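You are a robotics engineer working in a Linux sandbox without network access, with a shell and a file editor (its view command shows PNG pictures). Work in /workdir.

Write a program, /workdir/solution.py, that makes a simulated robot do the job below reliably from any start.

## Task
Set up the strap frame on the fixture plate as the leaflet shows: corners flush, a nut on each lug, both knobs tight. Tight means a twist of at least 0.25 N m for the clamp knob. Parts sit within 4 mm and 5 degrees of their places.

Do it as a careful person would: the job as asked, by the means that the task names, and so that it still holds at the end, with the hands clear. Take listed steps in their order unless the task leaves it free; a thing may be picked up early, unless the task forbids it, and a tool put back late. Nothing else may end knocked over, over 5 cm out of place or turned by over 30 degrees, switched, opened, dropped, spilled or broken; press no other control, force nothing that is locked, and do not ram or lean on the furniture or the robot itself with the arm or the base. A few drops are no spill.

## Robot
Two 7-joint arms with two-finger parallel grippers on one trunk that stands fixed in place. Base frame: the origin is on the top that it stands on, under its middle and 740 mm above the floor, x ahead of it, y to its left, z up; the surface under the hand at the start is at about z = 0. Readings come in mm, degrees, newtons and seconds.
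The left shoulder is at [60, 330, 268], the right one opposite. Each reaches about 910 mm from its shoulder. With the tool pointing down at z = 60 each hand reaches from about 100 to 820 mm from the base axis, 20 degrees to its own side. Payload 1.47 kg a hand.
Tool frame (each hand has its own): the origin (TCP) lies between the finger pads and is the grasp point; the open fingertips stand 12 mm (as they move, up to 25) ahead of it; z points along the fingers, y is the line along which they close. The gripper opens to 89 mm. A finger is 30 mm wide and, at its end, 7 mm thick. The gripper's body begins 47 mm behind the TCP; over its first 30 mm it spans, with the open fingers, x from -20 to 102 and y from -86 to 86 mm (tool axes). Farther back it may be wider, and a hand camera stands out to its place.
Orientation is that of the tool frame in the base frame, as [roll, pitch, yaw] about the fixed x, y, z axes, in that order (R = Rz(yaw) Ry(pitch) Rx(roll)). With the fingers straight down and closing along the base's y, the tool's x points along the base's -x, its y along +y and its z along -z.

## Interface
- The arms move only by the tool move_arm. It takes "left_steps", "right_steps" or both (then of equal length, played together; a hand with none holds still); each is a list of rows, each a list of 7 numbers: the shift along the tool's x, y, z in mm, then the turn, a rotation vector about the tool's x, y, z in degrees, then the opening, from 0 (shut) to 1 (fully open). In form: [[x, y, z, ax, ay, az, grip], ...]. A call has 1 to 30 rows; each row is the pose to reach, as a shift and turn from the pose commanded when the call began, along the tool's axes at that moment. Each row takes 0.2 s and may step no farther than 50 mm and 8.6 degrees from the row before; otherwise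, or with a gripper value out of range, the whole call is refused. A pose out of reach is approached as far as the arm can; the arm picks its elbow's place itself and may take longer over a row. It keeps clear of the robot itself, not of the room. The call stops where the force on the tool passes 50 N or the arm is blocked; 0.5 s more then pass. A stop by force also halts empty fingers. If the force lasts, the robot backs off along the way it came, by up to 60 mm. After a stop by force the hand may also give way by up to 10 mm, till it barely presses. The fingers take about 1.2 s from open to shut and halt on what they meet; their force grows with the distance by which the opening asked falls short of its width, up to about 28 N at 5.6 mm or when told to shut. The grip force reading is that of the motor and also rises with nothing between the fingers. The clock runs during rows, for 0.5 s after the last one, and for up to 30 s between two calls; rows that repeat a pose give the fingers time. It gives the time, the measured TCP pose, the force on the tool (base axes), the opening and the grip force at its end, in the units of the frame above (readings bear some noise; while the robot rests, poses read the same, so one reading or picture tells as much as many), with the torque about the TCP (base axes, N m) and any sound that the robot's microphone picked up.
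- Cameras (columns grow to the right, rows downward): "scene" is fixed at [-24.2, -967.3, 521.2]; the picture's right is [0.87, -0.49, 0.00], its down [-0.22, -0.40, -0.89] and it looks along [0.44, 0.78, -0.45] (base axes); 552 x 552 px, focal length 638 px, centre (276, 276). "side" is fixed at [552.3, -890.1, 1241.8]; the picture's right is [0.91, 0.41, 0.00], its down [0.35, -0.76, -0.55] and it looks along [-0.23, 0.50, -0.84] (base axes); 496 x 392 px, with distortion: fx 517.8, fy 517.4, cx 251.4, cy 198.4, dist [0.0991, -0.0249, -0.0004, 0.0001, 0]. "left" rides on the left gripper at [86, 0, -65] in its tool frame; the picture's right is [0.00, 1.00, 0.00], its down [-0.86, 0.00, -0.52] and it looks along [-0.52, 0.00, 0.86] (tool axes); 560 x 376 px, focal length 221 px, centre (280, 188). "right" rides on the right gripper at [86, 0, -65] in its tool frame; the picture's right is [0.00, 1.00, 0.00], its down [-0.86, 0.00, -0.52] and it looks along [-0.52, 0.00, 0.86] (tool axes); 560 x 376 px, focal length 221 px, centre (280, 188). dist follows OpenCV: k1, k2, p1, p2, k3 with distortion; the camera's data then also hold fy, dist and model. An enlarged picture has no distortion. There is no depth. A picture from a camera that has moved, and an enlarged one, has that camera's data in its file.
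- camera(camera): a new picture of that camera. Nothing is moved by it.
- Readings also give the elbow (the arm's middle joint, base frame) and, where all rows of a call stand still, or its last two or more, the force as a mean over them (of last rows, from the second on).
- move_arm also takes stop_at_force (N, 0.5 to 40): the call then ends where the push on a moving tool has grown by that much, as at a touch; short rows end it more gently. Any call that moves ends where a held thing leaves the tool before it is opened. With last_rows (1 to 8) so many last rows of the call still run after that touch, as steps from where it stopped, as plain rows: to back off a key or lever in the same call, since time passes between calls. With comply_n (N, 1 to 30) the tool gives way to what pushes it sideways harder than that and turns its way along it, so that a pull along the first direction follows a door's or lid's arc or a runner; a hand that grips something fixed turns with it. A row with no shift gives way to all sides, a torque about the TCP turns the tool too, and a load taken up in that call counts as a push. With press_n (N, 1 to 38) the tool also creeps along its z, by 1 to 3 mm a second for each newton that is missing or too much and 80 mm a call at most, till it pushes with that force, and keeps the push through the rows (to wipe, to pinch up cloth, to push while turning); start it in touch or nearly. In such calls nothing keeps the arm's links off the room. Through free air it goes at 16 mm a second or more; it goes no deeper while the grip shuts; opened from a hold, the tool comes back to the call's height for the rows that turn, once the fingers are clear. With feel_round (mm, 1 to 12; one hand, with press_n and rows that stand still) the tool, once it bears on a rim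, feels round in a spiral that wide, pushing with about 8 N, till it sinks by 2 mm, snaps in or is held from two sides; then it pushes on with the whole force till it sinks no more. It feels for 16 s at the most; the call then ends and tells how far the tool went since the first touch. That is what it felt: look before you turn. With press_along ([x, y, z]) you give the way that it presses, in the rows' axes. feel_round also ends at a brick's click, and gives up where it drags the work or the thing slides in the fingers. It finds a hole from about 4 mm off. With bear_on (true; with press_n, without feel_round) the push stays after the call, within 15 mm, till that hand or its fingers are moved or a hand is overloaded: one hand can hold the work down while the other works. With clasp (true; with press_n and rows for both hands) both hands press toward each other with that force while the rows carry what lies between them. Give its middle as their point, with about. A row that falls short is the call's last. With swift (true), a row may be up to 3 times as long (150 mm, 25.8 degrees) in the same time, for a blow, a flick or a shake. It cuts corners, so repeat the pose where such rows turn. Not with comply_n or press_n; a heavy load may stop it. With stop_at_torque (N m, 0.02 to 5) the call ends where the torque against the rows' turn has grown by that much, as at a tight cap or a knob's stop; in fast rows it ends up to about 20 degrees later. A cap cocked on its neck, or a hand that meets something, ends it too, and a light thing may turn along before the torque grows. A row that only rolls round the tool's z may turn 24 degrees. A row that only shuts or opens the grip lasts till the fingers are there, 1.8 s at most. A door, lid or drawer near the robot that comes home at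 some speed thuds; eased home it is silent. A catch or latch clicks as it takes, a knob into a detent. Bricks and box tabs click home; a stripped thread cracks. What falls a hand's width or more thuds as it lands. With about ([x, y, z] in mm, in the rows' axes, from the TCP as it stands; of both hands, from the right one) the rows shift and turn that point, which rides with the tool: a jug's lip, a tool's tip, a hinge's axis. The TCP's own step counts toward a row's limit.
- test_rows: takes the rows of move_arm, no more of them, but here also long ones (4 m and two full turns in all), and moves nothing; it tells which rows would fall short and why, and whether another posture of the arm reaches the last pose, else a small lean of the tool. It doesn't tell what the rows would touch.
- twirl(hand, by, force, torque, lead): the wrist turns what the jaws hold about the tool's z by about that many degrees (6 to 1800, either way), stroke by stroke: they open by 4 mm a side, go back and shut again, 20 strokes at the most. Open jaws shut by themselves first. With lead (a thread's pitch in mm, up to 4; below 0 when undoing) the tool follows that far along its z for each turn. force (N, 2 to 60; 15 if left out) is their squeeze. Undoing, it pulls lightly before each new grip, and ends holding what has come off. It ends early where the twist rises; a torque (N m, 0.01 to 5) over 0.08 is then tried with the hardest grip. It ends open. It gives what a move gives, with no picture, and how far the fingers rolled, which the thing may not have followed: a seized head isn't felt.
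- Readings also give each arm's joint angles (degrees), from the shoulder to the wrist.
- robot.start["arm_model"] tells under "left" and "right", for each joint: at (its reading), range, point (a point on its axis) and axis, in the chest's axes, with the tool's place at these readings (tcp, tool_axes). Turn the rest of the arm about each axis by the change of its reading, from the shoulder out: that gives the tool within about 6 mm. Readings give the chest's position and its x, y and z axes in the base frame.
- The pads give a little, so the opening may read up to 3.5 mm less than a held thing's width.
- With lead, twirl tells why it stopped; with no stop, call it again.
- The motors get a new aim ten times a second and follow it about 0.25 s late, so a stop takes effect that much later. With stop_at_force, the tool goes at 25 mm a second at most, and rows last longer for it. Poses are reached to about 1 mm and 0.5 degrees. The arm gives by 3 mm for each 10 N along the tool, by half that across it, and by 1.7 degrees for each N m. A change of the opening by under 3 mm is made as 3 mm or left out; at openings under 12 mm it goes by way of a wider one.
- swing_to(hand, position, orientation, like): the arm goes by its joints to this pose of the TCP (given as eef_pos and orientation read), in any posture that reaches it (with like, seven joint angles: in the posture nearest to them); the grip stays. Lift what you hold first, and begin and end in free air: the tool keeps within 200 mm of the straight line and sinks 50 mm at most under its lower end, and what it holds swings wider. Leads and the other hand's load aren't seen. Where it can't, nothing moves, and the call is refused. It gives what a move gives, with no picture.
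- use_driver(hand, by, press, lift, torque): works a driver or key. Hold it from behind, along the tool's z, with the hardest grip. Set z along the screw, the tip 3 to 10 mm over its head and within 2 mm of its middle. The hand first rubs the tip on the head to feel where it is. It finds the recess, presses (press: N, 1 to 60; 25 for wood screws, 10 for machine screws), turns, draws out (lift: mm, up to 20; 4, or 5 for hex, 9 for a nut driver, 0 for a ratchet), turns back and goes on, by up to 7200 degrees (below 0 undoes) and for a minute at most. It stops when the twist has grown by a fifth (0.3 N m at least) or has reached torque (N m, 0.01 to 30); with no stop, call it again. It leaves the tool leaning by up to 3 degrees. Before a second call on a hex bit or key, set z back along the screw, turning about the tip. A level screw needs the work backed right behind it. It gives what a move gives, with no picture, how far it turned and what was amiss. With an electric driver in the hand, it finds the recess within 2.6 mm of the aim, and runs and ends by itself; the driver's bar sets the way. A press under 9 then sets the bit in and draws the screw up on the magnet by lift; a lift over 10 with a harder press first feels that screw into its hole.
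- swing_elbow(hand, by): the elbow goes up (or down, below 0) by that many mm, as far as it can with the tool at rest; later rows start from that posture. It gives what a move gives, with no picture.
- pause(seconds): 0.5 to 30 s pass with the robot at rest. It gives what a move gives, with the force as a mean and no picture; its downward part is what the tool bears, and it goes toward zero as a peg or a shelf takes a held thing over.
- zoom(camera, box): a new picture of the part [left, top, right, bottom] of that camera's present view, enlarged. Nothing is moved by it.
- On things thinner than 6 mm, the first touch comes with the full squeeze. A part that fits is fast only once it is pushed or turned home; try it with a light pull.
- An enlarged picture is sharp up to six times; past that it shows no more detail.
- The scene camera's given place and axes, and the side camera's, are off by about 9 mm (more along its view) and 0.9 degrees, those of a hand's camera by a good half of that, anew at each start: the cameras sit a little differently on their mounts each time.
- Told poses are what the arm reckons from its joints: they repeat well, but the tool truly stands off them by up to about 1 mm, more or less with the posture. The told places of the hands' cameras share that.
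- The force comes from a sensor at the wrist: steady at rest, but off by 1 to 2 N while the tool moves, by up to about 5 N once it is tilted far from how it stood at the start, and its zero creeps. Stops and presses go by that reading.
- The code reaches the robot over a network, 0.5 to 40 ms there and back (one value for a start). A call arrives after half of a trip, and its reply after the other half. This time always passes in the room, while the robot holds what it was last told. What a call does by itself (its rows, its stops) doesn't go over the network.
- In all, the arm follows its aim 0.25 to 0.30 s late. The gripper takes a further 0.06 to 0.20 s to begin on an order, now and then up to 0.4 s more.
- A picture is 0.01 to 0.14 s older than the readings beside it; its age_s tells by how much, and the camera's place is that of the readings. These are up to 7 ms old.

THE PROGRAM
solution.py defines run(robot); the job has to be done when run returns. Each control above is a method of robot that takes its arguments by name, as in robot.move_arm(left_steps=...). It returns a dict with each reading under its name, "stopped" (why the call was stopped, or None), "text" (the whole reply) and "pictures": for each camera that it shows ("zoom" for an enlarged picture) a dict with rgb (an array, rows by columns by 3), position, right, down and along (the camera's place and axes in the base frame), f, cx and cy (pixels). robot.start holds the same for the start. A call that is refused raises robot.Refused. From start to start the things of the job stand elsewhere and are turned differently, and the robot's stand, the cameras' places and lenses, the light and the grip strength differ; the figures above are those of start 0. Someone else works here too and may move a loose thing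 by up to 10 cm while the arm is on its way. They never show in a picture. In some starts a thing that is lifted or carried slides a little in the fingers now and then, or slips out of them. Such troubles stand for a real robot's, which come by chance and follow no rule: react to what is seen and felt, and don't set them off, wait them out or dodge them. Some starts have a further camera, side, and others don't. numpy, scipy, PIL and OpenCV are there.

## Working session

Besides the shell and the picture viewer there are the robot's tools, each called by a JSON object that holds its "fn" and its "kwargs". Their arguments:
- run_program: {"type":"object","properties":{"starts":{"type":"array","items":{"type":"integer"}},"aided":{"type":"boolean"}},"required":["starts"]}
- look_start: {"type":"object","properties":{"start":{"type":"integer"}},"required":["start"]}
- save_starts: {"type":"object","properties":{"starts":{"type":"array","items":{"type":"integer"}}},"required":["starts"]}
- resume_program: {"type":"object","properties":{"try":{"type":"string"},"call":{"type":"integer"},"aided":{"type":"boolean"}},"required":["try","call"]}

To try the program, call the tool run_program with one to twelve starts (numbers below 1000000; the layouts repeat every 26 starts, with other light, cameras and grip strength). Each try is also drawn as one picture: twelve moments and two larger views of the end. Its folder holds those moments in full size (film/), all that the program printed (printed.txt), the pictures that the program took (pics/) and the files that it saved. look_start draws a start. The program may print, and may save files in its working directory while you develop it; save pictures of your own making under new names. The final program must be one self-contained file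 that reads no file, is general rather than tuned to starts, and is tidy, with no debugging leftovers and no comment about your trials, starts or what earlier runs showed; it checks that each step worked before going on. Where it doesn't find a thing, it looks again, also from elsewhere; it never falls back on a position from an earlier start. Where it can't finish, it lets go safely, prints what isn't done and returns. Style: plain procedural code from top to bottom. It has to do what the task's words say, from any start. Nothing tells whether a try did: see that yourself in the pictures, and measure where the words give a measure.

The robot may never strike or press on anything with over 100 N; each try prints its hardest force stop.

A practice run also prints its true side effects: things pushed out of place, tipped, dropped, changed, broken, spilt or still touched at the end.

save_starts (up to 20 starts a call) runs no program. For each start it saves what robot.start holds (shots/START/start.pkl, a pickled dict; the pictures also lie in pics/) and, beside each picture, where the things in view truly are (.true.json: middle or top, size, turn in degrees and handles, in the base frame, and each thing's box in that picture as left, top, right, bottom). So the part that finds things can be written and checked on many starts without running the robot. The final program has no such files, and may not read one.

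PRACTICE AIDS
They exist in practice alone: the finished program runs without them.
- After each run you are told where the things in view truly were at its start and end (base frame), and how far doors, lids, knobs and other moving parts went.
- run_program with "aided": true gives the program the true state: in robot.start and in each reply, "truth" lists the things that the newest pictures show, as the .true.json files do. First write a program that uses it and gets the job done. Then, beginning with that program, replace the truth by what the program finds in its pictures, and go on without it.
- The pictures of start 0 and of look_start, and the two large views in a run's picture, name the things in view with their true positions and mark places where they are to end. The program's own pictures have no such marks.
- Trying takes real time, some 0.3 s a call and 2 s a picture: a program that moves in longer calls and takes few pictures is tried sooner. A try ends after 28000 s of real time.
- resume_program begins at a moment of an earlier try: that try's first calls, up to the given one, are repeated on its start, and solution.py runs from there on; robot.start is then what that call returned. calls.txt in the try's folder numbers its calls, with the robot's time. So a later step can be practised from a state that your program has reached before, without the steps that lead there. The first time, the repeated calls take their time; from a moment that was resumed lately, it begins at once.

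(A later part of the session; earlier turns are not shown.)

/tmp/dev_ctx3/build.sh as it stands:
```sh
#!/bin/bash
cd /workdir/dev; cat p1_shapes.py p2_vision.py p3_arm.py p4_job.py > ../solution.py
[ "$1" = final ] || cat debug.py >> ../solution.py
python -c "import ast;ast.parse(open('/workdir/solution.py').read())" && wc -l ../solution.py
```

```bash
cd /workdir; ls; ls dev; wc -l dev/p*.py; cat dev/build.sh; cat dev/drops.txt; cat dev/p4_job.py
```

```text
dev
dev_old3
m1.png
m2.png
montage.py
pics
runs
shots
solution.py
start0
base0.py
build.sh
collect.py
debug.py
drops.txt
ed.py
ev.sh
exp1.py
exp2.py
fits.py
kin0.py
log.sh
p1_shapes.py
p2_vision.py
p2b_search.py
p2c_find.py
p3_arm.py
p4_job.py
span.sh
t_all.py
t_cal.py
t_cand.py
t_data.py
t_edge.py
t_feat.py
t_find.py
t_geo.py
t_hold.py
t_lib.py
t_map.py
t_off.py
t_plan.py
t_reach.py
t_rev.py
t_seat.py
t_shape.py
t_show.py
vis.py
  242 dev/p1_shapes.py
  364 dev/p2_vision.py
  120 dev/p2b_search.py
  120 dev/p2c_find.py
  327 dev/p3_arm.py
  734 dev/p4_job.py
 1907 total
#!/bin/bash
cd /workdir/dev; cat p1_shapes.py p2_vision.py p2b_search.py p2c_find.py p3_arm.py p4_job.py > ../solution.py
[ "$1" = final ] || cat debug.py >> ../solution.py
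python -c "import ast;ast.parse(open('/workdir/solution.py').read())" && wc -l ../solution.py
sorted(rng.choice(22,7,replace=False).tolist())


# ---------------------------------------------------------------- taking stock

def parts():
    return [thing for thing in job.things if thing['kind'] in HOLDS]


def loose(kind=None):
    return [thing for thing in parts() if 'step' not in thing and kind in (None, thing['kind'])]


def missing(kind):
    return sum(step[0] == kind for step in PLAN) - sum(thing['kind'] == kind for thing in job.things)


def plate_pose():
    return job.things[0]['pose']


def on_plate(thing, margin=15):
    return (np.abs(apply(inv(plate_pose()), middle_of(thing))[:2]) < (100 + margin, 150 + margin)).all()


def open_steps():
    return [step for step in range(len(PLAN)) if not any(thing.get('step') == step for thing in job.things)]


def nearest_twin(thing, goal):
    return min(twins(thing['kind'], goal), key=lambda T: apart(T, thing['pose'])[1])


def misfit(thing, goal):
    """How far a part is from a goal and, unless it is round, by what angle."""
    distance, angle = apart(thing['pose'], nearest_twin(thing, goal))
    return distance, angle * (thing['kind'] in MOVABLE)


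def nearly_home(thing, goal):
    """Whether a part is on its seat, or a knob on its stud, so that it need not be lifted."""
    kind, shift = thing['kind'], (thing['pose'] - goal)[:3, 3]
    if kind == 'knob':
        return norm(shift[:2]) < 5 and lean(thing['pose']) < 12
    close = np.less(misfit(thing, goal), (12, 9)).all() if 'tube' in kind else norm(shift[:2]) < 4
    return close and -3 < shift[2] < (12 if kind == 'nut' else 2.5) and lean(thing['pose']) < 3


def home_of(thing):
    """The open step at whose place a loose part nearly is. None if there is none."""
    return next((step for step in open_steps()
                 if PLAN[step][0] == thing['kind'] and nearly_home(thing, plate_pose() @ PLAN[step][1])), None)


def get_ready(robot):
    job.__dict__.update(robot=robot, reading=dict(robot.start), held=None, out=set(SIDES), refused=[], mishaps=[],
                        camera_fix={hand: np.eye(4) for hand in SIDES}, opening=dict.fromkeys(SIDES, 0), surveys=0,
                        shaken=False, unfound=0, bare=None, table_tint={}, plate={}, lens={},
                        things=[dict(kind='stand', pose=flat(0, 0))])
    job.aim = {hand: tool(hand) for hand in SIDES}
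    for hand in SIDES:
        view = view_of(hand, robot.start['pictures'][hand])
        job.lens[hand] = dict(f=view['f'], centre=view['centre'], size=view['size'],
                              mount=inv(tool(hand)) @ view['told'])
        job.things.append(dict(kind='column', pose=flat(*shoulder(hand)[:2])))
    for hand in SIDES:
        move(hand, raised(job.aim[hand], max(1, 330 - job.aim[hand][2, 3])))


def find_plate():
    for hand, eye, yaw in (('left', (330, 20, 480), 0), ('right', (330, -150, 480), -20),
                           ('left', (400, 250, 480), 180), ('right', (400, -250, 480), 180)):
        use(hand)
        if look_from(hand, eye, yaw, 25):
            view = wide_view(hand)
            learn_table_tint(view)
            plate = spot_plate(view)
            if plate is not None:
                job.things[:0] = [dict(kind=kind, pose=plate) for kind in ('plate', 'plate fittings')]
                return
    raise Trouble('the fixture plate is not to be seen')


def first_survey():
    """Calibrates both cameras on the plate and finds what stands on the bench."""
    views = []
    for hand in sorted(SIDES, key=lambda hand: hand not in job.out):
        plate = plate_pose()
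        far = look_over_side(hand)
        if not far:
            raise Trouble(f'the {hand} camera cannot be brought over the bench')
        learn_table_tint(far[0])
        if not views:
            job.things += find_leaflet(far, plate, job.things)
        job.plate[hand] = calibrate(look_round(hand, plate[:3, 3], 215, wide_view) + far, plate)
        job.things[0]['pose'] = job.things[1]['pose'] = np.mean(list(job.plate.values()), axis=0)
        views += far
    job.things = [thing for thing in job.things if thing['kind'] != 'leaflet']
    job.things += find_leaflet(views, plate_pose(), job.things)
    for kind in ('rack', 'rail'):
        job.things += find(views, kind, 1, job.things, around(plate_pose()[:3, 3], 440))
    map_bench(views)


def plate_seen(hand, views):
    """The plate's pose as this hand sees it now; that takes out the arm's own error."""
    T, share = fit(views, 'plate', job.plate[hand], (2, 2, 1.5, 0.3, 0.3, 0.4), job.things[1:], rounds=2)
    return T if share > 0.4 else job.plate[hand]


def inspect(views, thing, goal, reach):
    """The pose at which views show a part, at or near its place, and the share of its outline that they show."""
    kind = thing['kind']
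    if 'tube' in kind:
        trials = [(goal, (r, r, 0, 0, 0, 100 * r / SHAPES[kind]['radius'])) for r in {2, reach}]
    else:
        yaws = (0, 20, -20) if WAYS[kind][0].period == 60 else (0,)
        trials = [(goal @ flat(0, 0, 0, yaw), (0.7, 0.7, 5, 0, 0, min(10, 3 * reach))) for yaw in yaws]
    return max((fit(views, kind, *trial, all_but(thing)) for trial in trials), key=lambda found: found[1])


def within(thing, region):
    return all(low < value < high for value, (low, high) in zip(middle_of(thing), region))


def still_there(views, thing, plate):
    """Checks a part against new views and notes where it is now. A fitted one that has shifted is loose again."""
    others, skin = all_but(thing), skin_points(thing)[::5]
    views = [view for view in best_views(views, thing, others) if in_sight(view, skin, others).mean() > 0.35]
    if len(views) < 2:
        return True
    if 'step' not in thing:
        thing.update(examine(views, thing['kind'], thing['pose'], others))
        return thing['sure'] > 0.3
    goal = plate @ PLAN[thing['step']][1]
    seen = dict(thing, pose=inspect(views, thing, goal, 8)[0])
    sure = own_share(views, seen, others)
    if sure > 0.25 and np.greater(misfit(seen, goal), (2.7, 3.5)).any():
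        del thing['step']
        thing.update(pose=seen['pose'], sure=sure, checked=sure > 0.45 and nearly_home(seen, goal))
    return sure > 0.12


def add_missing(views, region, last_seen):
    """Looks for the parts that are not on the list: where they were, where they fit, and all over a region."""
    for kind in (kind for kind in WAYS if kind in HOLDS and missing(kind)):
        seats = [place for name, place in PLAN if name == kind]
        if 'pin' in kind:
            seats = [flat(x, y, seats[0][2, 3]) for x, y in HOLES]
        guesses = [dict(kind=kind, pose=plate_pose() @ place) for place in seats] + list(last_seen)
        guesses = [thing['pose'] for thing in guesses if thing['kind'] == kind and within(thing, region)
                   and colour_share(views, thing, job.things) > 0.2]
        job.things += find(views, kind, missing(kind), job.things, region, guesses)


def take_stock(views, region, last_seen=()):
    """Brings the list of the parts in a region up to date."""
    listed, closest = [thing for thing in parts() if within(thing, region)], best_views(views, job.things[0], ())
    plate = plate_seen(closest[0]['hand'], closest) if closest else plate_pose()
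    add_missing(views, region, last_seen)
    while gone := [thing for thing in listed if not still_there(views, thing, plate)]:
        job.things, listed, last_seen = all_but(*gone), without(listed, *gone), [*last_seen, *gone]
        add_missing(views, region, last_seen)


def map_bench(views):
    """Finds all loose parts anew, what else stands on the bench, and where it is bare."""
    last_seen = loose()
    job.things = [thing for thing in all_but(*last_seen) if thing['kind'] != 'clutter']
    take_stock(views, (BENCH[0], around(plate_pose()[:3, 3], 750 if job.surveys else 600)[1]), last_seen)
    job.things += find_clutter(views, job.things)
    xs, ys = (np.arange(low, high, 5.0) for low, high in BENCH)
    job.bare = np.nan_to_num(from_above(views, 'table', xs, ys, 0)).max(0) > 0.5


def nearest_hand(point):
    return min(SIDES, key=lambda hand: abs(norm((point - shoulder(hand))[:2]) - 380) - 80 * (hand in job.out))


def look_round_plate():
    middle = plate_pose()[:3, 3]
    return look_round(nearest_hand(middle), middle, 240, panorama)


def survey():
    """Looks over the whole bench again, from other places than before."""
    job.surveys += 1
    hands = sorted(SIDES, key=lambda hand: hand not in job.out)
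    views = [view for hand in hands for view in look_over_side(hand, (0, 35, -35)[job.surveys % 3])]
    map_bench(views + look_round_plate())
    job.unfound = len(PLAN) - len(parts())


def review():
    """Makes sure that the fitted parts are still in their places."""
    if len(open_steps()) < len(PLAN):
        take_stock(look_round_plate(), around(plate_pose()[:3, 3], 240))
    job.shaken = False


def look_for(thing, reach):
    """Takes stock of what is within reach of a thing's last place."""
    point, job.things = np.array((*middle_of(thing)[:2], 10)), all_but(thing)
    views = look_round(nearest_hand(point), point, 200 + 0.6 * reach, panorama)
    if len(views) > 1 or not thing['sure']:
        take_stock(views, around(point, reach + SHAPES[thing['kind']]['radius']), [thing])
    else:
        job.things.append(thing)
    for other in loose():
        if reach < 100 and within(other, around(point, reach)):
            other['checked'] = True


def doubtful(thing):
    return not thing.get('checked') and (thing['sure'] < 0.5 or lean(thing['pose']) > 1 or on_plate(thing))


def mishaps_at(thing):
    return sum(norm((T[:3, 3] - middle_of(thing))[:2]) < SHAPES[thing['kind']]['radius'] + 15 for T in job.mishaps)


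def choose(step):
    """The loose part to take for a step. A doubtful one gets a closer look, a missing one a new survey."""
    kind, surveys = PLAN[step][0], 0
    for _ in range(12):
        thing = max((thing for thing in loose(kind) if home_of(thing) in (None, step)), default=None,
                    key=lambda thing: 3 * (home_of(thing) == step) + on_plate(thing) + min(thing['sure'], 0.6)
                    + thing['sure'] / 100 - lean(thing['pose']) / 500 - 0.2 * mishaps_at(thing))
        if not thing and surveys == 2:
            break
        if not thing or mishaps_at(thing) % 4 == 3 and not surveys:
            survey()
            surveys += 1
        elif doubtful(thing):
            look_for(thing, 40)
        else:
            return thing
    raise Hopeless(f'no {kind} is to be found')


# ---------------------------------------------------------------- planning a grip

def spaced(axis, offsets, height):
    return [(0, 0, height) + side * offset * axis for offset in offsets for side in (1, -1)[:1 + (offset > 0)]]


# For each kind, the ways to hold it, the best first: the line on which the fingers close, its width there,
# how far the tips may reach past the point that they take, and such points.
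X, Y, Z = np.eye(3)
HOLDS = {
    'stop pin': [(Y, 25, (11, 7, 4), spaced(Z, (0, 7), 28)), (Z, 42, (9, 4), [21 * Z])],
    'locating pin': [(Y, 8, (10, 6, 2.5), spaced(Z, (0, 6), 32)), (Y, 15.7, (6, 3), [8 * Z]),
                     (turn((0, 9.7, 0)) @ Z, 48.5, (4, 2), [24 * Z - 2 * X])],
    'long tube': [(Y, 25, (7, 2, -4, -7.5), spaced(X, (0, 22, 44, 66, 85), 12.5))],
    'short tube': [(Y, 25, (7, 2, -4, -7.5), spaced(X, (0, 13, 26), 12.5)), (X, 72, (9, 2), [12.5 * Z]),
                   (Z, 25, (7, 2), spaced(X, (0, 26), 12.5))],
    'lug': [(X, 58, (4.5, 3, 1.5), spaced(Y, (0, 12), 3)), (Y, 40, (4.5, 3, 1.5), spaced(X, (0, 18), 3)),
            (Z, 6, (6, 3), spaced(X, (21,), 3) + spaced(Y, (13,), 3))],
    'nut': [(Y, 17, (2.4, 1.2, 4.2), [4.5 * Z]), (X, 19.6, (4.2, 2), [4.5 * Z]), (Z, 9, (7, 3), [4.5 * Z])],
    'bar': [(Y, 22, (4.2, 1.5, -1), spaced(X, (0, 18, 36, 50), 5)), (Z, 10, (8, 3), spaced(X, (0, 25, 50), 5))],
    'washer': [(Y, 28, (4.5, 2.3, 1.2), [2.3 * Z]), (Z, 4.6, (6, 3), [2.3 * Z + 9 * X])],
    'knob': [(Y, 39, (9, 4), [20 * Z]), (Y, 18.8, (6, 3), [6 * Z]), (Z, 27.5, (8, 4), [14 * Z])],
}
RELEASES = np.array([hand_axes(0, tilt) @ turn((roll, 0, 0)) for roll in (0, 35, -35) for tilt in range(-42, 63)])


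def twins(kind, T):
    """The poses in which a kind is the same to the fingers as in T."""
    if WAYS[kind][0].period > 1 and kind != 'knob':
        return [T @ flat(0, 0, 0, yaw) for yaw in range(0, 360, WAYS[kind][0].period)]
    first = heading(T[2, :2]) if lean(T) % 180 > 5 else 0
    return [T @ flat(0, 0, 0, first + yaw) for yaw in range(0, 360, 15)]


def downward(options, grip, weight):
    """Of a thing's (cost, pose) options, those at which the hand comes from above, with the cost of its lean."""
    tools = np.array([T for _, T in options]).reshape(-1, 4, 4) @ grip
    leans, rolls = lean(-tools), np.abs(tools[:, 2, 1])
    return [(options[k][0] + weight * (leans[k] + 60 * rolls[k]), options[k][1])
            for k in np.flatnonzero((leans < 66) & (rolls < 0.6) & (tools[:, 2, 0] > -0.8))]


def aims(thing):
    """The ways in which a hand can meet a thing as it lies, the best first."""
    starts, found = [(0, T) for T in twins(thing['kind'], thing['pose'])], []
    for rank, (line, width, depths, points) in enumerate(HOLDS[thing['kind']]):
        for axes in [turn(side * 90 * np.cross(Y, line)) for side in (1, -1)[:1 + (line[2] > 0)]]:
            for point in points:
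                for tilt in range(-180, 180, 6):
                    grip = pose(point, axes @ hand_axes(0, tilt)) @ flat(0, 0, -finger_reach(width))
                    picks = downward(starts, grip, 1 / 15)
                    if picks:
                        found.append(SimpleNamespace(cost=1.5 * rank + norm(point - points[0]) / 18, grip=grip,
                                                     width=width, depths=depths, picks=picks))
    return sorted(found, key=lambda aim: aim.cost + min(cost for cost, _ in aim.picks))


def grips(kind, aim, shifts):
    """Tool poses in a kind's own frame, with the thing deeper or shallower and more or less off the pads' middle."""
    fingers, own = finger_boxes(aim.width + 2.6, aim.width + 14), by_y(SHAPES[kind]['skin'])
< truncated lines 362-458 >
...thing, way):
    """The goals, for a hand and a grip, of setting a thing on the bench so that it falls into a way.
    One that will still have to be stood up is to point at the arm, with room on that side."""
    corners, middle, bounds = (SHAPES[thing['kind']][name] for name in ('corners', 'middle', 'bounds'))
    points, on_side, spots = obstacles(thing), 45 < lean(way.pose) < 135, {hand: [] for hand in SIDES}
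    bounds = [bounds] + [((-40, -40, 0), (40, 40, 170))] * int(on_side)
    for hand in SIDES:
        for cost, x, y in free_spots(thing, hand):
            for spot in (flat(x, y, 0, yaw) for yaw in range(0, 360, 30)):
                askew = np.radians(heading((spot @ way.pose)[:, 2]) - heading(shoulder(hand)[:2] - (x, y)))
                if clearance(spot @ way.pose, bounds, points, -np.inf) > 15:
                    spots[hand].append((cost + 1.5 * (1 - np.cos(askew)) * on_side, spot))

    def goals_for(hand, grip):
        leans, axis, goals = RELEASES @ grip[:3, :3].T, 2 * on_side, []
        off, strain = np.abs(lean(leans) - lean(way.pose)), lean(-RELEASES) + 60 * np.abs(RELEASES[:, 2, 1])
        for k in {np.where(off <= most, strain, 999).argmin() for most in (0.6, way.slack / 2, way.slack)
                  if off.min() <= most}:
            axes = turn((0, 0, heading(way.pose[:, axis]) - heading(leans[k][:, axis]))) @ leans[k]
            rest = pose((*-axes[:2] @ middle, -(corners @ axes[2]).min()), axes)
            goals += [(cost + 3 * off[k] / way.slack, spot @ rest) for cost, spot in spots[hand]]
        return goals

    return goals_for


def plan_set_down(thing):
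    """A way to set a thing on the bench where it is easier to take: upright, or as near to that as can be."""
    plans = (plan_move(thing, rests(thing, way)) for way in WAYS[thing['kind']] if way.slack)
    return next((plan for plan in plans if plan), None)


# ---------------------------------------------------------------- taking and setting down

def come_over(hand, T):
    """Brings a hand into free air over a pose, and makes sure that it can go down to it."""
    use(hand)
    rise(hand)
    if not (travel(hand, overhead(T))
            and 'short' not in job.robot.test_rows(**rows_through(hand, [backed(T, 50), T]))['text']):
        job.refused.append((hand, T))
        raise Trouble(f'the {hand} arm does not reach there')


def lost(thing, why, T=None):
    """Notes that a thing has to be looked for, and the pose at which that came out."""
    job.mishaps.append(thing['pose'] if T is None else T)
    thing['sure'] = 0
    return Trouble(why)


def sight(hand, thing, start, spread):
    """Corrects a lying thing's pose from a new picture. Gives its twin pose start, corrected likewise."""
    kind, others, view = thing['kind'], all_but(thing), close_view(hand, thing, 6 + 2 * spread)
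    sway = min(15, 70 * spread / SHAPES[kind]['radius'])
    T, share = fit([view], kind, thing['pose'], (spread, spread, 0, 0, 0, sway), others)
    if spread > 2:
        moved, better = fit([view], kind, T, (22, 22, 0, 0, 0, 2 * sway), others, rounds=6)
        T, share = (moved, better) if better > share + 0.1 else (T, share)
    if share < (0.3 if colour_share([view], dict(thing, pose=T), others) > 0.15 else 0.5):
        raise lost(thing, f'the {kind} is not where it was')
    corrected, thing['pose'] = T @ inv(thing['pose']) @ start, T
    spins = len(twins(kind, T)) > 6 and lean(T) % 180 < 5
    return pose(corrected[:3, 3], (start if spins else corrected)[:3, :3])


def take(thing, plan):
    """From overhead, grips a thing as planned."""
    hand, kind, wide = plan.hand, thing['kind'], max(plan.pick.opening, 45)
    set_grip(hand, wide)
    start = sight(hand, thing, plan.pick.pose, 5)
    if apart(start, plan.pick.pose)[0] > 8:
        raise Trouble(f'the {kind} has been moved')
    boxes, points = finger_boxes(wide, wide) + BODY_BOXES, obstacles()
    height = next((up for up in range(25, 95, 5) if clearance(backed(start @ plan.grip, up), boxes, points) > 11), 95)
    move(hand, backed(start @ plan.grip, height))
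    at, closer = start @ plan.grip, sight(hand, thing, start, 2) @ plan.grip
    at = pose(at[:3, 3] + at[:3, 1] * apply(inv(at), closer[:3, 3])[1], closer[:3, :3])
    job.opening[hand] = plan.pick.opening
    move(hand, backed(at, height), backed(at, height))
    feel(hand, at, 4)
    if tool(hand)[2, 3] - at[2, 3] > 2.5:
        raise lost(thing, f'the fingers met something on their way down to the {kind}', at)
    set_grip(hand, 0)
    if not max(plan.width - 4.5, 0.6) < job.reading[hand + '_grip_width'] < plan.width + 3:
        set_grip(hand, plan.pick.opening)
        raise lost(thing, f'the fingers did not close on the {kind}', at)
    off_x, _, off_z = apply(inv(tool(hand)), at[:3, 3])
    thing.update(in_hand=flat(off_x, 0, off_z) @ inv(plan.grip), width=plan.width)
    thing['pose'], job.held = tool(hand) @ thing['in_hand'], thing


def pick_up(thing, plan):
    come_over(plan.hand, plan.pick.pose @ plan.grip)
    take(thing, plan)
    rise(plan.hand)


def check_hold(hand):
    """Looks at how the load sits in the fingers. Tells whether it is clearly seen there."""
    thing, at = job.held, tool(hand)
    kind, others, view = thing['kind'], all_but(thing), close_view(hand, thing, 12)
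    T, share = fit([view], kind, thing['pose'], (2.5, 1.5, 1, 0.5, 0.5, 0.5), others, at[:3, :3])
    sway = min(12, 400 / SHAPES[kind]['radius'])
    slid, better = fit([view], kind, T, (6, 0.5, 7, 0.3, sway, 0.3), others, at[:3, :3], 5)
    if better > share + 0.12:
        T, share = slid, better
    if share > 0.3:
        thing.update(pose=T, in_hand=inv(at) @ T)
    return share > 0.3


def let_go(hand, opening):
    job.held = None
    set_grip(hand, opening)
    rise(hand)


def set_down(hand, place):
    """Sets the load on the bench."""
    thing = job.held
    come_over(hand, place.pose @ inv(thing['in_hand']))
    seen = check_hold(hand)
    at = place.pose @ inv(thing['in_hand'])
    if seen:
        move(hand, backed(at, 50), backed(at, 12), step=25)
    feel(hand, backed(at, -4), 3)
    level = seen and lean(place.pose) < 1
    thing.update(pose=pose(np.append(thing['pose'][:2, 3], place.pose[2, 3]), place.pose[:3, :3]),
                 sure=0.6 if level else 0.4, checked=False)
    let_go(hand, place.opening)


def free_hand():
    """Sets down what the hand still holds."""
    thing, (hand,) = job.held, job.out
    rise(hand)
    grip = inv(thing['in_hand'])
    for way in WAYS[thing['kind']]:
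        goals = way.slack and reachable(hand, downward(rests(thing, way)(hand, grip), grip, 1 / 30), grip)
        place = goals and roomiest(goals, grip, thing['width'], obstacles(thing), (0, 2.5, 8))
        if place:
            return set_down(hand, place)
    feel(hand, raised(job.aim[hand], -job.aim[hand][2, 3]), 3)
    thing['sure'] = 0
    let_go(hand, thing['width'] + 12)


def cover_of(thing):
    """A part that keeps this one from being lifted. None if there is none."""
    for other in near(thing, parts(), 20):
        counts = [(depth_in(other, skin_points(thing) + up * Z) > 1.5).sum() for up in (0, 4, 8, 14, 20)]
        if max(counts) > 2 * counts[0] + 8:
            return other
    return None


def gap_between(thing, other):
    return -depth_in(other, skin_points(thing)).max()


def set_aside(thing):
    """Moves a part to where it is easier to take, or else one that lies on it or hems it in."""
    neighbours = [other for other in near(thing, parts(), 25) if gap_between(thing, other) < 25]
    neighbours.sort(key=lambda other: 50 * bool(cover_of(other)) + 25 * ('step' in other) + gap_between(thing, other))
    for mover in [thing] + neighbours:
        for _ in range(3):
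            mover = cover_of(mover) or mover
        if 'step' not in mover and doubtful(mover):
            return look_for(mover, 40)
        plan = None if mover['kind'] == 'knob' and 'step' in mover else plan_set_down(mover)
        if plan:
            mover.pop('step', None)
            pick_up(mover, plan)
            return set_down(plan.hand, plan.place)
    raise lost(thing, f"there is no way to grip the {thing['kind']}")


# ---------------------------------------------------------------- fitting the parts

# How far over its seat a part meets what guides it.
LEAD_IN = {'stop pin': 12, 'locating pin': 14, 'long tube': 30, 'short tube': 25, 'lug': PIN_TOP,
           'nut': PIN_TOP - 6, 'bar': STUD_TOP - 25, 'washer': STUD_TOP - 35, 'knob': STUD_TOP - 40}

# For parts that go down between others: the shifts, lengthwise and outward, at which to try to pass them.
SIDESTEPS = {'long tube': ((0, -2), (0, -4), (0, -6)),
             'short tube': ((0, 0), (1.5, 0), (-1.5, 0), (3, 0), (-3, 0)),
             'lug': ((0, 1.2), (0, 2.4), (0, 0), (2, 1.5), (-2, 1.5))}

# From how far over its seat a part is left to slide down by itself.
LET_SLIDE = {'nut': 4.5}
MOVABLE = ('long tube', 'short tube', 'lug', 'nut', 'bar')
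SEATED = 5.5
TIGHT = 0.4


def over(hand, T):
    return tool(hand)[2, 3] - T[2, 3]


def lower(hand, T, force):
    """Straight down to just under the height of a pose. Tells whether the hand got about that far."""
    feel(hand, raised(job.aim[hand], T[2, 3] - 2 - job.aim[hand][2, 3]), force)
    return over(hand, T) < SEATED


def seat(hand, place):
    """Lowers the load into its place on the plate."""
    thing, kind = job.held, job.held['kind']
    lead, outward = LEAD_IN[kind], np.sign(place[:3, 1] @ place[:3, 3])
    come_over(hand, raised(job.plate[hand] @ place, lead) @ inv(thing['in_hand']))
    goal = plate_seen(hand, [wide_view(hand)]) @ place
    if not check_hold(hand) or kind == 'knob' and (lean(-thing['in_hand']) > 4 or abs(thing['in_hand'][0, 3]) > 3):
        raise Trouble(f'the {kind} has shifted in the fingers')
    move(hand, raised(goal, lead + 22) @ inv(thing['in_hand']), step=25)
    for along, aside in SIDESTEPS.get(kind, [(0, 0)] * 3):
        check_hold(hand)
        at, beside = (goal @ flat(along, outward * shift) @ inv(thing['in_hand']) for shift in (0, aside))
        feel(hand, raised(beside, lead + 4), 6)
        centre_on(hand, beside)
        if kind == 'knob':
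            lower(hand, at, 6)
            return
        if kind not in SIDESTEPS:
            if not lower(hand, at, 7):
                move(hand, job.aim[hand], press_n=14, feel_round=4, press_along=(-job.aim[hand][2, :3]).tolist())
        elif lower(hand, raised(at, 11 if kind == 'lug' else 4), 7):
            centre_on(hand, at)
            lower(hand, at, 8)
        if over(hand, at) < SEATED:
            return
        move(hand, raised(job.aim[hand], lead + 12 - over(hand, at)), step=10)
    raise Trouble(f'the {kind} does not go into its place')


def slide_home(thing, plan, place):
    """Takes a part that is nearly home and brings it there."""
    hand = plan.hand
    come_over(hand, plan.pick.pose @ plan.grip)
    goal = plate_seen(hand, [wide_view(hand)]) @ place
    take(thing, plan)
    if thing['kind'] in MOVABLE:
        home = nearest_twin(thing, goal) @ inv(thing['in_hand'])
        feel(hand, raised(home, over(hand, home) + 1), 8)
        centre_on(hand, home)
        lower(hand, raised(home, 1), 8)


def screw_down(hand, lowest):
    """Runs the knob in the fingers down its stud. Tells whether it has become tight."""
    job.held = None
    for _ in range(5):
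        reply = call('twirl', hand=hand, by=1800, force=25, torque=TIGHT, lead=1.5)
        job.aim[hand] = tool(hand)
        if reply['stopped'] or tool(hand)[2, 3] < lowest:
            break
    return 'rose to the torque' in str(reply['stopped'])


def fit_part(step):
    """One go at a step: it fits a part, brings one home that is nearly there, or makes way for that."""
    kind, place = PLAN[step]
    thing, goal = choose(step), plate_pose() @ place
    if step != open_steps()[0]:
        return
    for other in without(loose(), thing):
        if home_of(other) is None and (on_plate(other, 0) or gap_between(dict(kind=kind, pose=goal), other) < 3):
            return set_aside(other)
    there = nearly_home(thing, goal)
    goals = [(0, T) for T in twins(kind, thing['pose'] if there else goal)]
    plan = (there or not cover_of(thing)) and plan_move(thing, lambda hand, grip: goals, centred=kind == 'knob')
    if not plan:
        if there and kind == 'knob':
            raise lost(thing, 'the knob on its stud is out of reach')
        return set_aside(thing)
    hand = plan.hand
    if there:
        slide_home(thing, plan, place)
    else:
        pick_up(thing, plan)
        seat(hand, raised(inv(plate_pose()) @ plan.place.pose, max(plan.place.hover, LET_SLIDE.get(kind, 0))))
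    tight = kind != 'knob' or screw_down(hand, (goal @ plan.grip)[2, 3] - 4)
    let_go(hand, plan.place.opening)

    thing['pose'] = goal = plate_seen(hand, [wide_view(hand)]) @ place
    thing['pose'], share = inspect([close_view(hand, thing, 10)], thing, goal, 3)
    if share < 0.35:
        raise lost(thing, f'the {kind} is not to be seen in its place')
    thing['goes'] = thing.get('goes', 0) + 1
    limits = (2.6, 3.4) if thing['goes'] > 2 else (1.3 if 'tube' in kind else 2.6, 2)
    if tight and np.less(misfit(thing, goal), limits).all():
        thing.update(step=step, pose=plate_pose() @ place)
    else:
        thing.update(sure=0.6, checked=nearly_home(thing, goal))


def complete(last):
    """Works on, in order, till all steps up to this one are done."""
    why = 'a part does not stay in its place'
    for _ in range(30):
        try:
            if job.held:
                free_hand()
            while astray := [thing for thing in loose() if not thing['sure']]:
                look_for(astray[0], 170)
            if job.shaken:
                review()
            if len(PLAN) - len(parts()) > job.unfound:
                survey()
            if min(open_steps(), default=len(PLAN)) > last:
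                return
            fit_part(open_steps()[0])
        except (Trouble, job.robot.Refused) as trouble:
            why, job.shaken = trouble, True
            print(f'Trying again: {why}.')
    raise Hopeless(why)


def run(robot):
    try:
        get_ready(robot)
        find_plate()
        first_survey()
        for step, (kind, _) in enumerate(PLAN):
            job.shaken = kind in ('bar', 'knob') and kind != PLAN[step - 1][0]
            complete(step)
        job.shaken = True
        complete(len(PLAN) - 1)
    except (Hopeless, Trouble, robot.Refused) as trouble:
        print(f'Stopped: {trouble}.')
    for hand in job.out:
        try:
            if job.held:
                free_hand()
            park(hand)
        except (Trouble, robot.Refused) as trouble:
            print(f'Not cleared away: {trouble}.')
    left = [PLAN[step][0] for step in open_steps()]
    print(f"Not in place: {', '.join(left)}." if left else 'The frame is set up and both knobs are tight.')
```

```bash
cd /workdir; sed -n 255,365p dev/p4_job.py
```

```text
                   (Z, 25, (7, 2), spaced(X, (0, 26), 12.5))],
    'lug': [(X, 58, (4.5, 3, 1.5), spaced(Y, (0, 12), 3)), (Y, 40, (4.5, 3, 1.5), spaced(X, (0, 18), 3)),
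            (Z, 6, (6, 3), spaced(X, (21,), 3) + spaced(Y, (13,), 3))],
    'nut': [(Y, 17, (2.4, 1.2, 4.2), [4.5 * Z]), (X, 19.6, (4.2, 2), [4.5 * Z]), (Z, 9, (7, 3), [4.5 * Z])],
    'bar': [(Y, 22, (4.2, 1.5, -1), spaced(X, (0, 18, 36, 50), 5)), (Z, 10, (8, 3), spaced(X, (0, 25, 50), 5))],
    'washer': [(Y, 28, (4.5, 2.3, 1.2), [2.3 * Z]), (Z, 4.6, (6, 3), [2.3 * Z + 9 * X])],
    'knob': [(Y, 39, (9, 4), [20 * Z]), (Y, 18.8, (6, 3), [6 * Z]), (Z, 27.5, (8, 4), [14 * Z])],
}
RELEASES = np.array([hand_axes(0, tilt) @ turn((roll, 0, 0)) for roll in (0, 35, -35) for tilt in range(-42, 63)])


def twins(kind, T):
    """The poses in which a kind is the same to the fingers as in T."""
    if WAYS[kind][0].period > 1 and kind != 'knob':
        return [T @ flat(0, 0, 0, yaw) for yaw in range(0, 360, WAYS[kind][0].period)]
    first = heading(T[2, :2]) if lean(T) % 180 > 5 else 0
    return [T @ flat(0, 0, 0, first + yaw) for yaw in range(0, 360, 15)]


def downward(options, grip, weight):
    """Of a thing's (cost, pose) options, those at which the hand comes from above, with the cost of its lean."""
    tools = np.array([T for _, T in options]).reshape(-1, 4, 4) @ grip
    leans, rolls = lean(-tools), np.abs(tools[:, 2, 1])
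    return [(options[k][0] + weight * (leans[k] + 60 * rolls[k]), options[k][1])
            for k in np.flatnonzero((leans < 66) & (rolls < 0.6) & (tools[:, 2, 0] > -0.8))]


def aims(thing):
    """The ways in which a hand can meet a thing as it lies, the best first."""
    starts, found = [(0, T) for T in twins(thing['kind'], thing['pose'])], []
    for rank, (line, width, depths, points) in enumerate(HOLDS[thing['kind']]):
        for axes in [turn(side * 90 * np.cross(Y, line)) for side in (1, -1)[:1 + (line[2] > 0)]]:
            for point in points:
                for tilt in range(-180, 180, 6):
                    grip = pose(point, axes @ hand_axes(0, tilt)) @ flat(0, 0, -finger_reach(width))
                    picks = downward(starts, grip, 1 / 15)
                    if picks:
                        found.append(SimpleNamespace(cost=1.5 * rank + norm(point - points[0]) / 18, grip=grip,
                                                     width=width, depths=depths, picks=picks))
    return sorted(found, key=lambda aim: aim.cost + min(cost for cost, _ in aim.picks))


def grips(kind, aim, shifts):
    """Tool poses in a kind's own frame, with the thing deeper or shallower and more or less off the pads' middle."""
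    fingers, own = finger_boxes(aim.width + 2.6, aim.width + 14), by_y(SHAPES[kind]['skin'])
    for cost, shift, depth in sorted((0.5 * k + (shift / 8) ** 2, shift, depth)
                                     for shift in shifts for k, depth in enumerate(aim.depths)):
        grip = aim.grip @ flat(shift, 0, depth)
        if clearance(grip, fingers, own, -np.inf) > 0 and clearance(grip, BODY_BOXES, own, -np.inf) > 4:
            yield cost, grip


def room_at(at, width, points):
    """The cost of coming down to a pose and how far the fingers can open there. None if there is no room."""
    for cost, gap in ((0, 7), (0.6, 3.5)):
        fingers = finger_boxes(width, width + 2 * gap)
        for height in (1.6, 12, 30, 50, None):
            P = backed(at, height) if height else overhead(at)
            finger_room = clearance(P, fingers, points)
            body_room = clearance(P, BODY_BOXES, points) if finger_room >= 1.5 else 0
            if body_room < 6:
                break
            cost += 0.5 / finger_room + 2 * (1 / body_room - 1 / 30)
        else:
            return cost, width + 2 * gap
    return None


def roomiest(options, grip, width, points, hovers=(0,)):
    """The best option at which the hand has room, if need be with the thing hovering over it. Or None."""
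    best = None
    for cost, T in sorted(options, key=lambda option: option[0]):
        if best and cost > best.cost - 0.7:
            break
        for hover in hovers:
            room = room_at(raised(T, hover) @ grip, width, points)
            if room:
                if not best or cost + room[0] + hover / 8 < best.cost:
                    best = SimpleNamespace(cost=cost + room[0] + hover / 8, pose=T, hover=hover, opening=room[1])
                break
    return best


def reachable(hand, options, grip):
    """The options that the arm can come down to, with the arm's strain added to their cost."""
    options = [(cost, T) for cost, T in options
               if not any(who == hand and np.less(apart(T @ grip, P), (25, 14)).all() for who, P in job.refused)]
    if not options:
        return []
    poses = np.array([T @ grip for _, T in options])
    above, room_above = postures(hand, [overhead(P) for P in poses])
    below, room = postures(hand, poses, above)
    room, reach = np.minimum(room, room_above), norm(poses[:, :2, 3] - shoulder(hand)[:2], axis=1)
    strain = ramp(room, 25, 5) + ramp(reach, 450, 750) + np.abs(above[:, 6]) / 900 + np.abs(below[:, [2, 4]]).sum(1) / 120
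    strain += [sum(np.less(apart(P, failed), (15, 20)).all() for failed in job.mishaps) for P in poses]
    return [(cost + extra, T) for (cost, T), extra, spare in zip(options, strain, room) if spare > 3]


def plan_move(thing, goals_for, centred=False):
    """The best hand and grip to take a thing and set it at one of the goals. None if there is none."""
    points, best = obstacles(thing), None
    for aim in aims(thing):
        if best and aim.cost + min(cost for cost, _ in aim.picks) > best.cost - 1.5:
            break
        goals = {hand: downward(goals_for(hand, aim.grip), aim.grip, 1 / 30) for hand in SIDES}
        if not any(goals.values()) or centred and not (aim.cost == 0 and lean(-aim.grip) < 1):
            continue
        variants = list(grips(thing['kind'], aim, (0,) if centred else (0, 5, -5, 9, -9, 12, -12)))
        if not any(room_at(T @ grip, aim.width, points) for _, grip in variants for _, T in aim.picks):
            continue
        for hand in SIDES:
```

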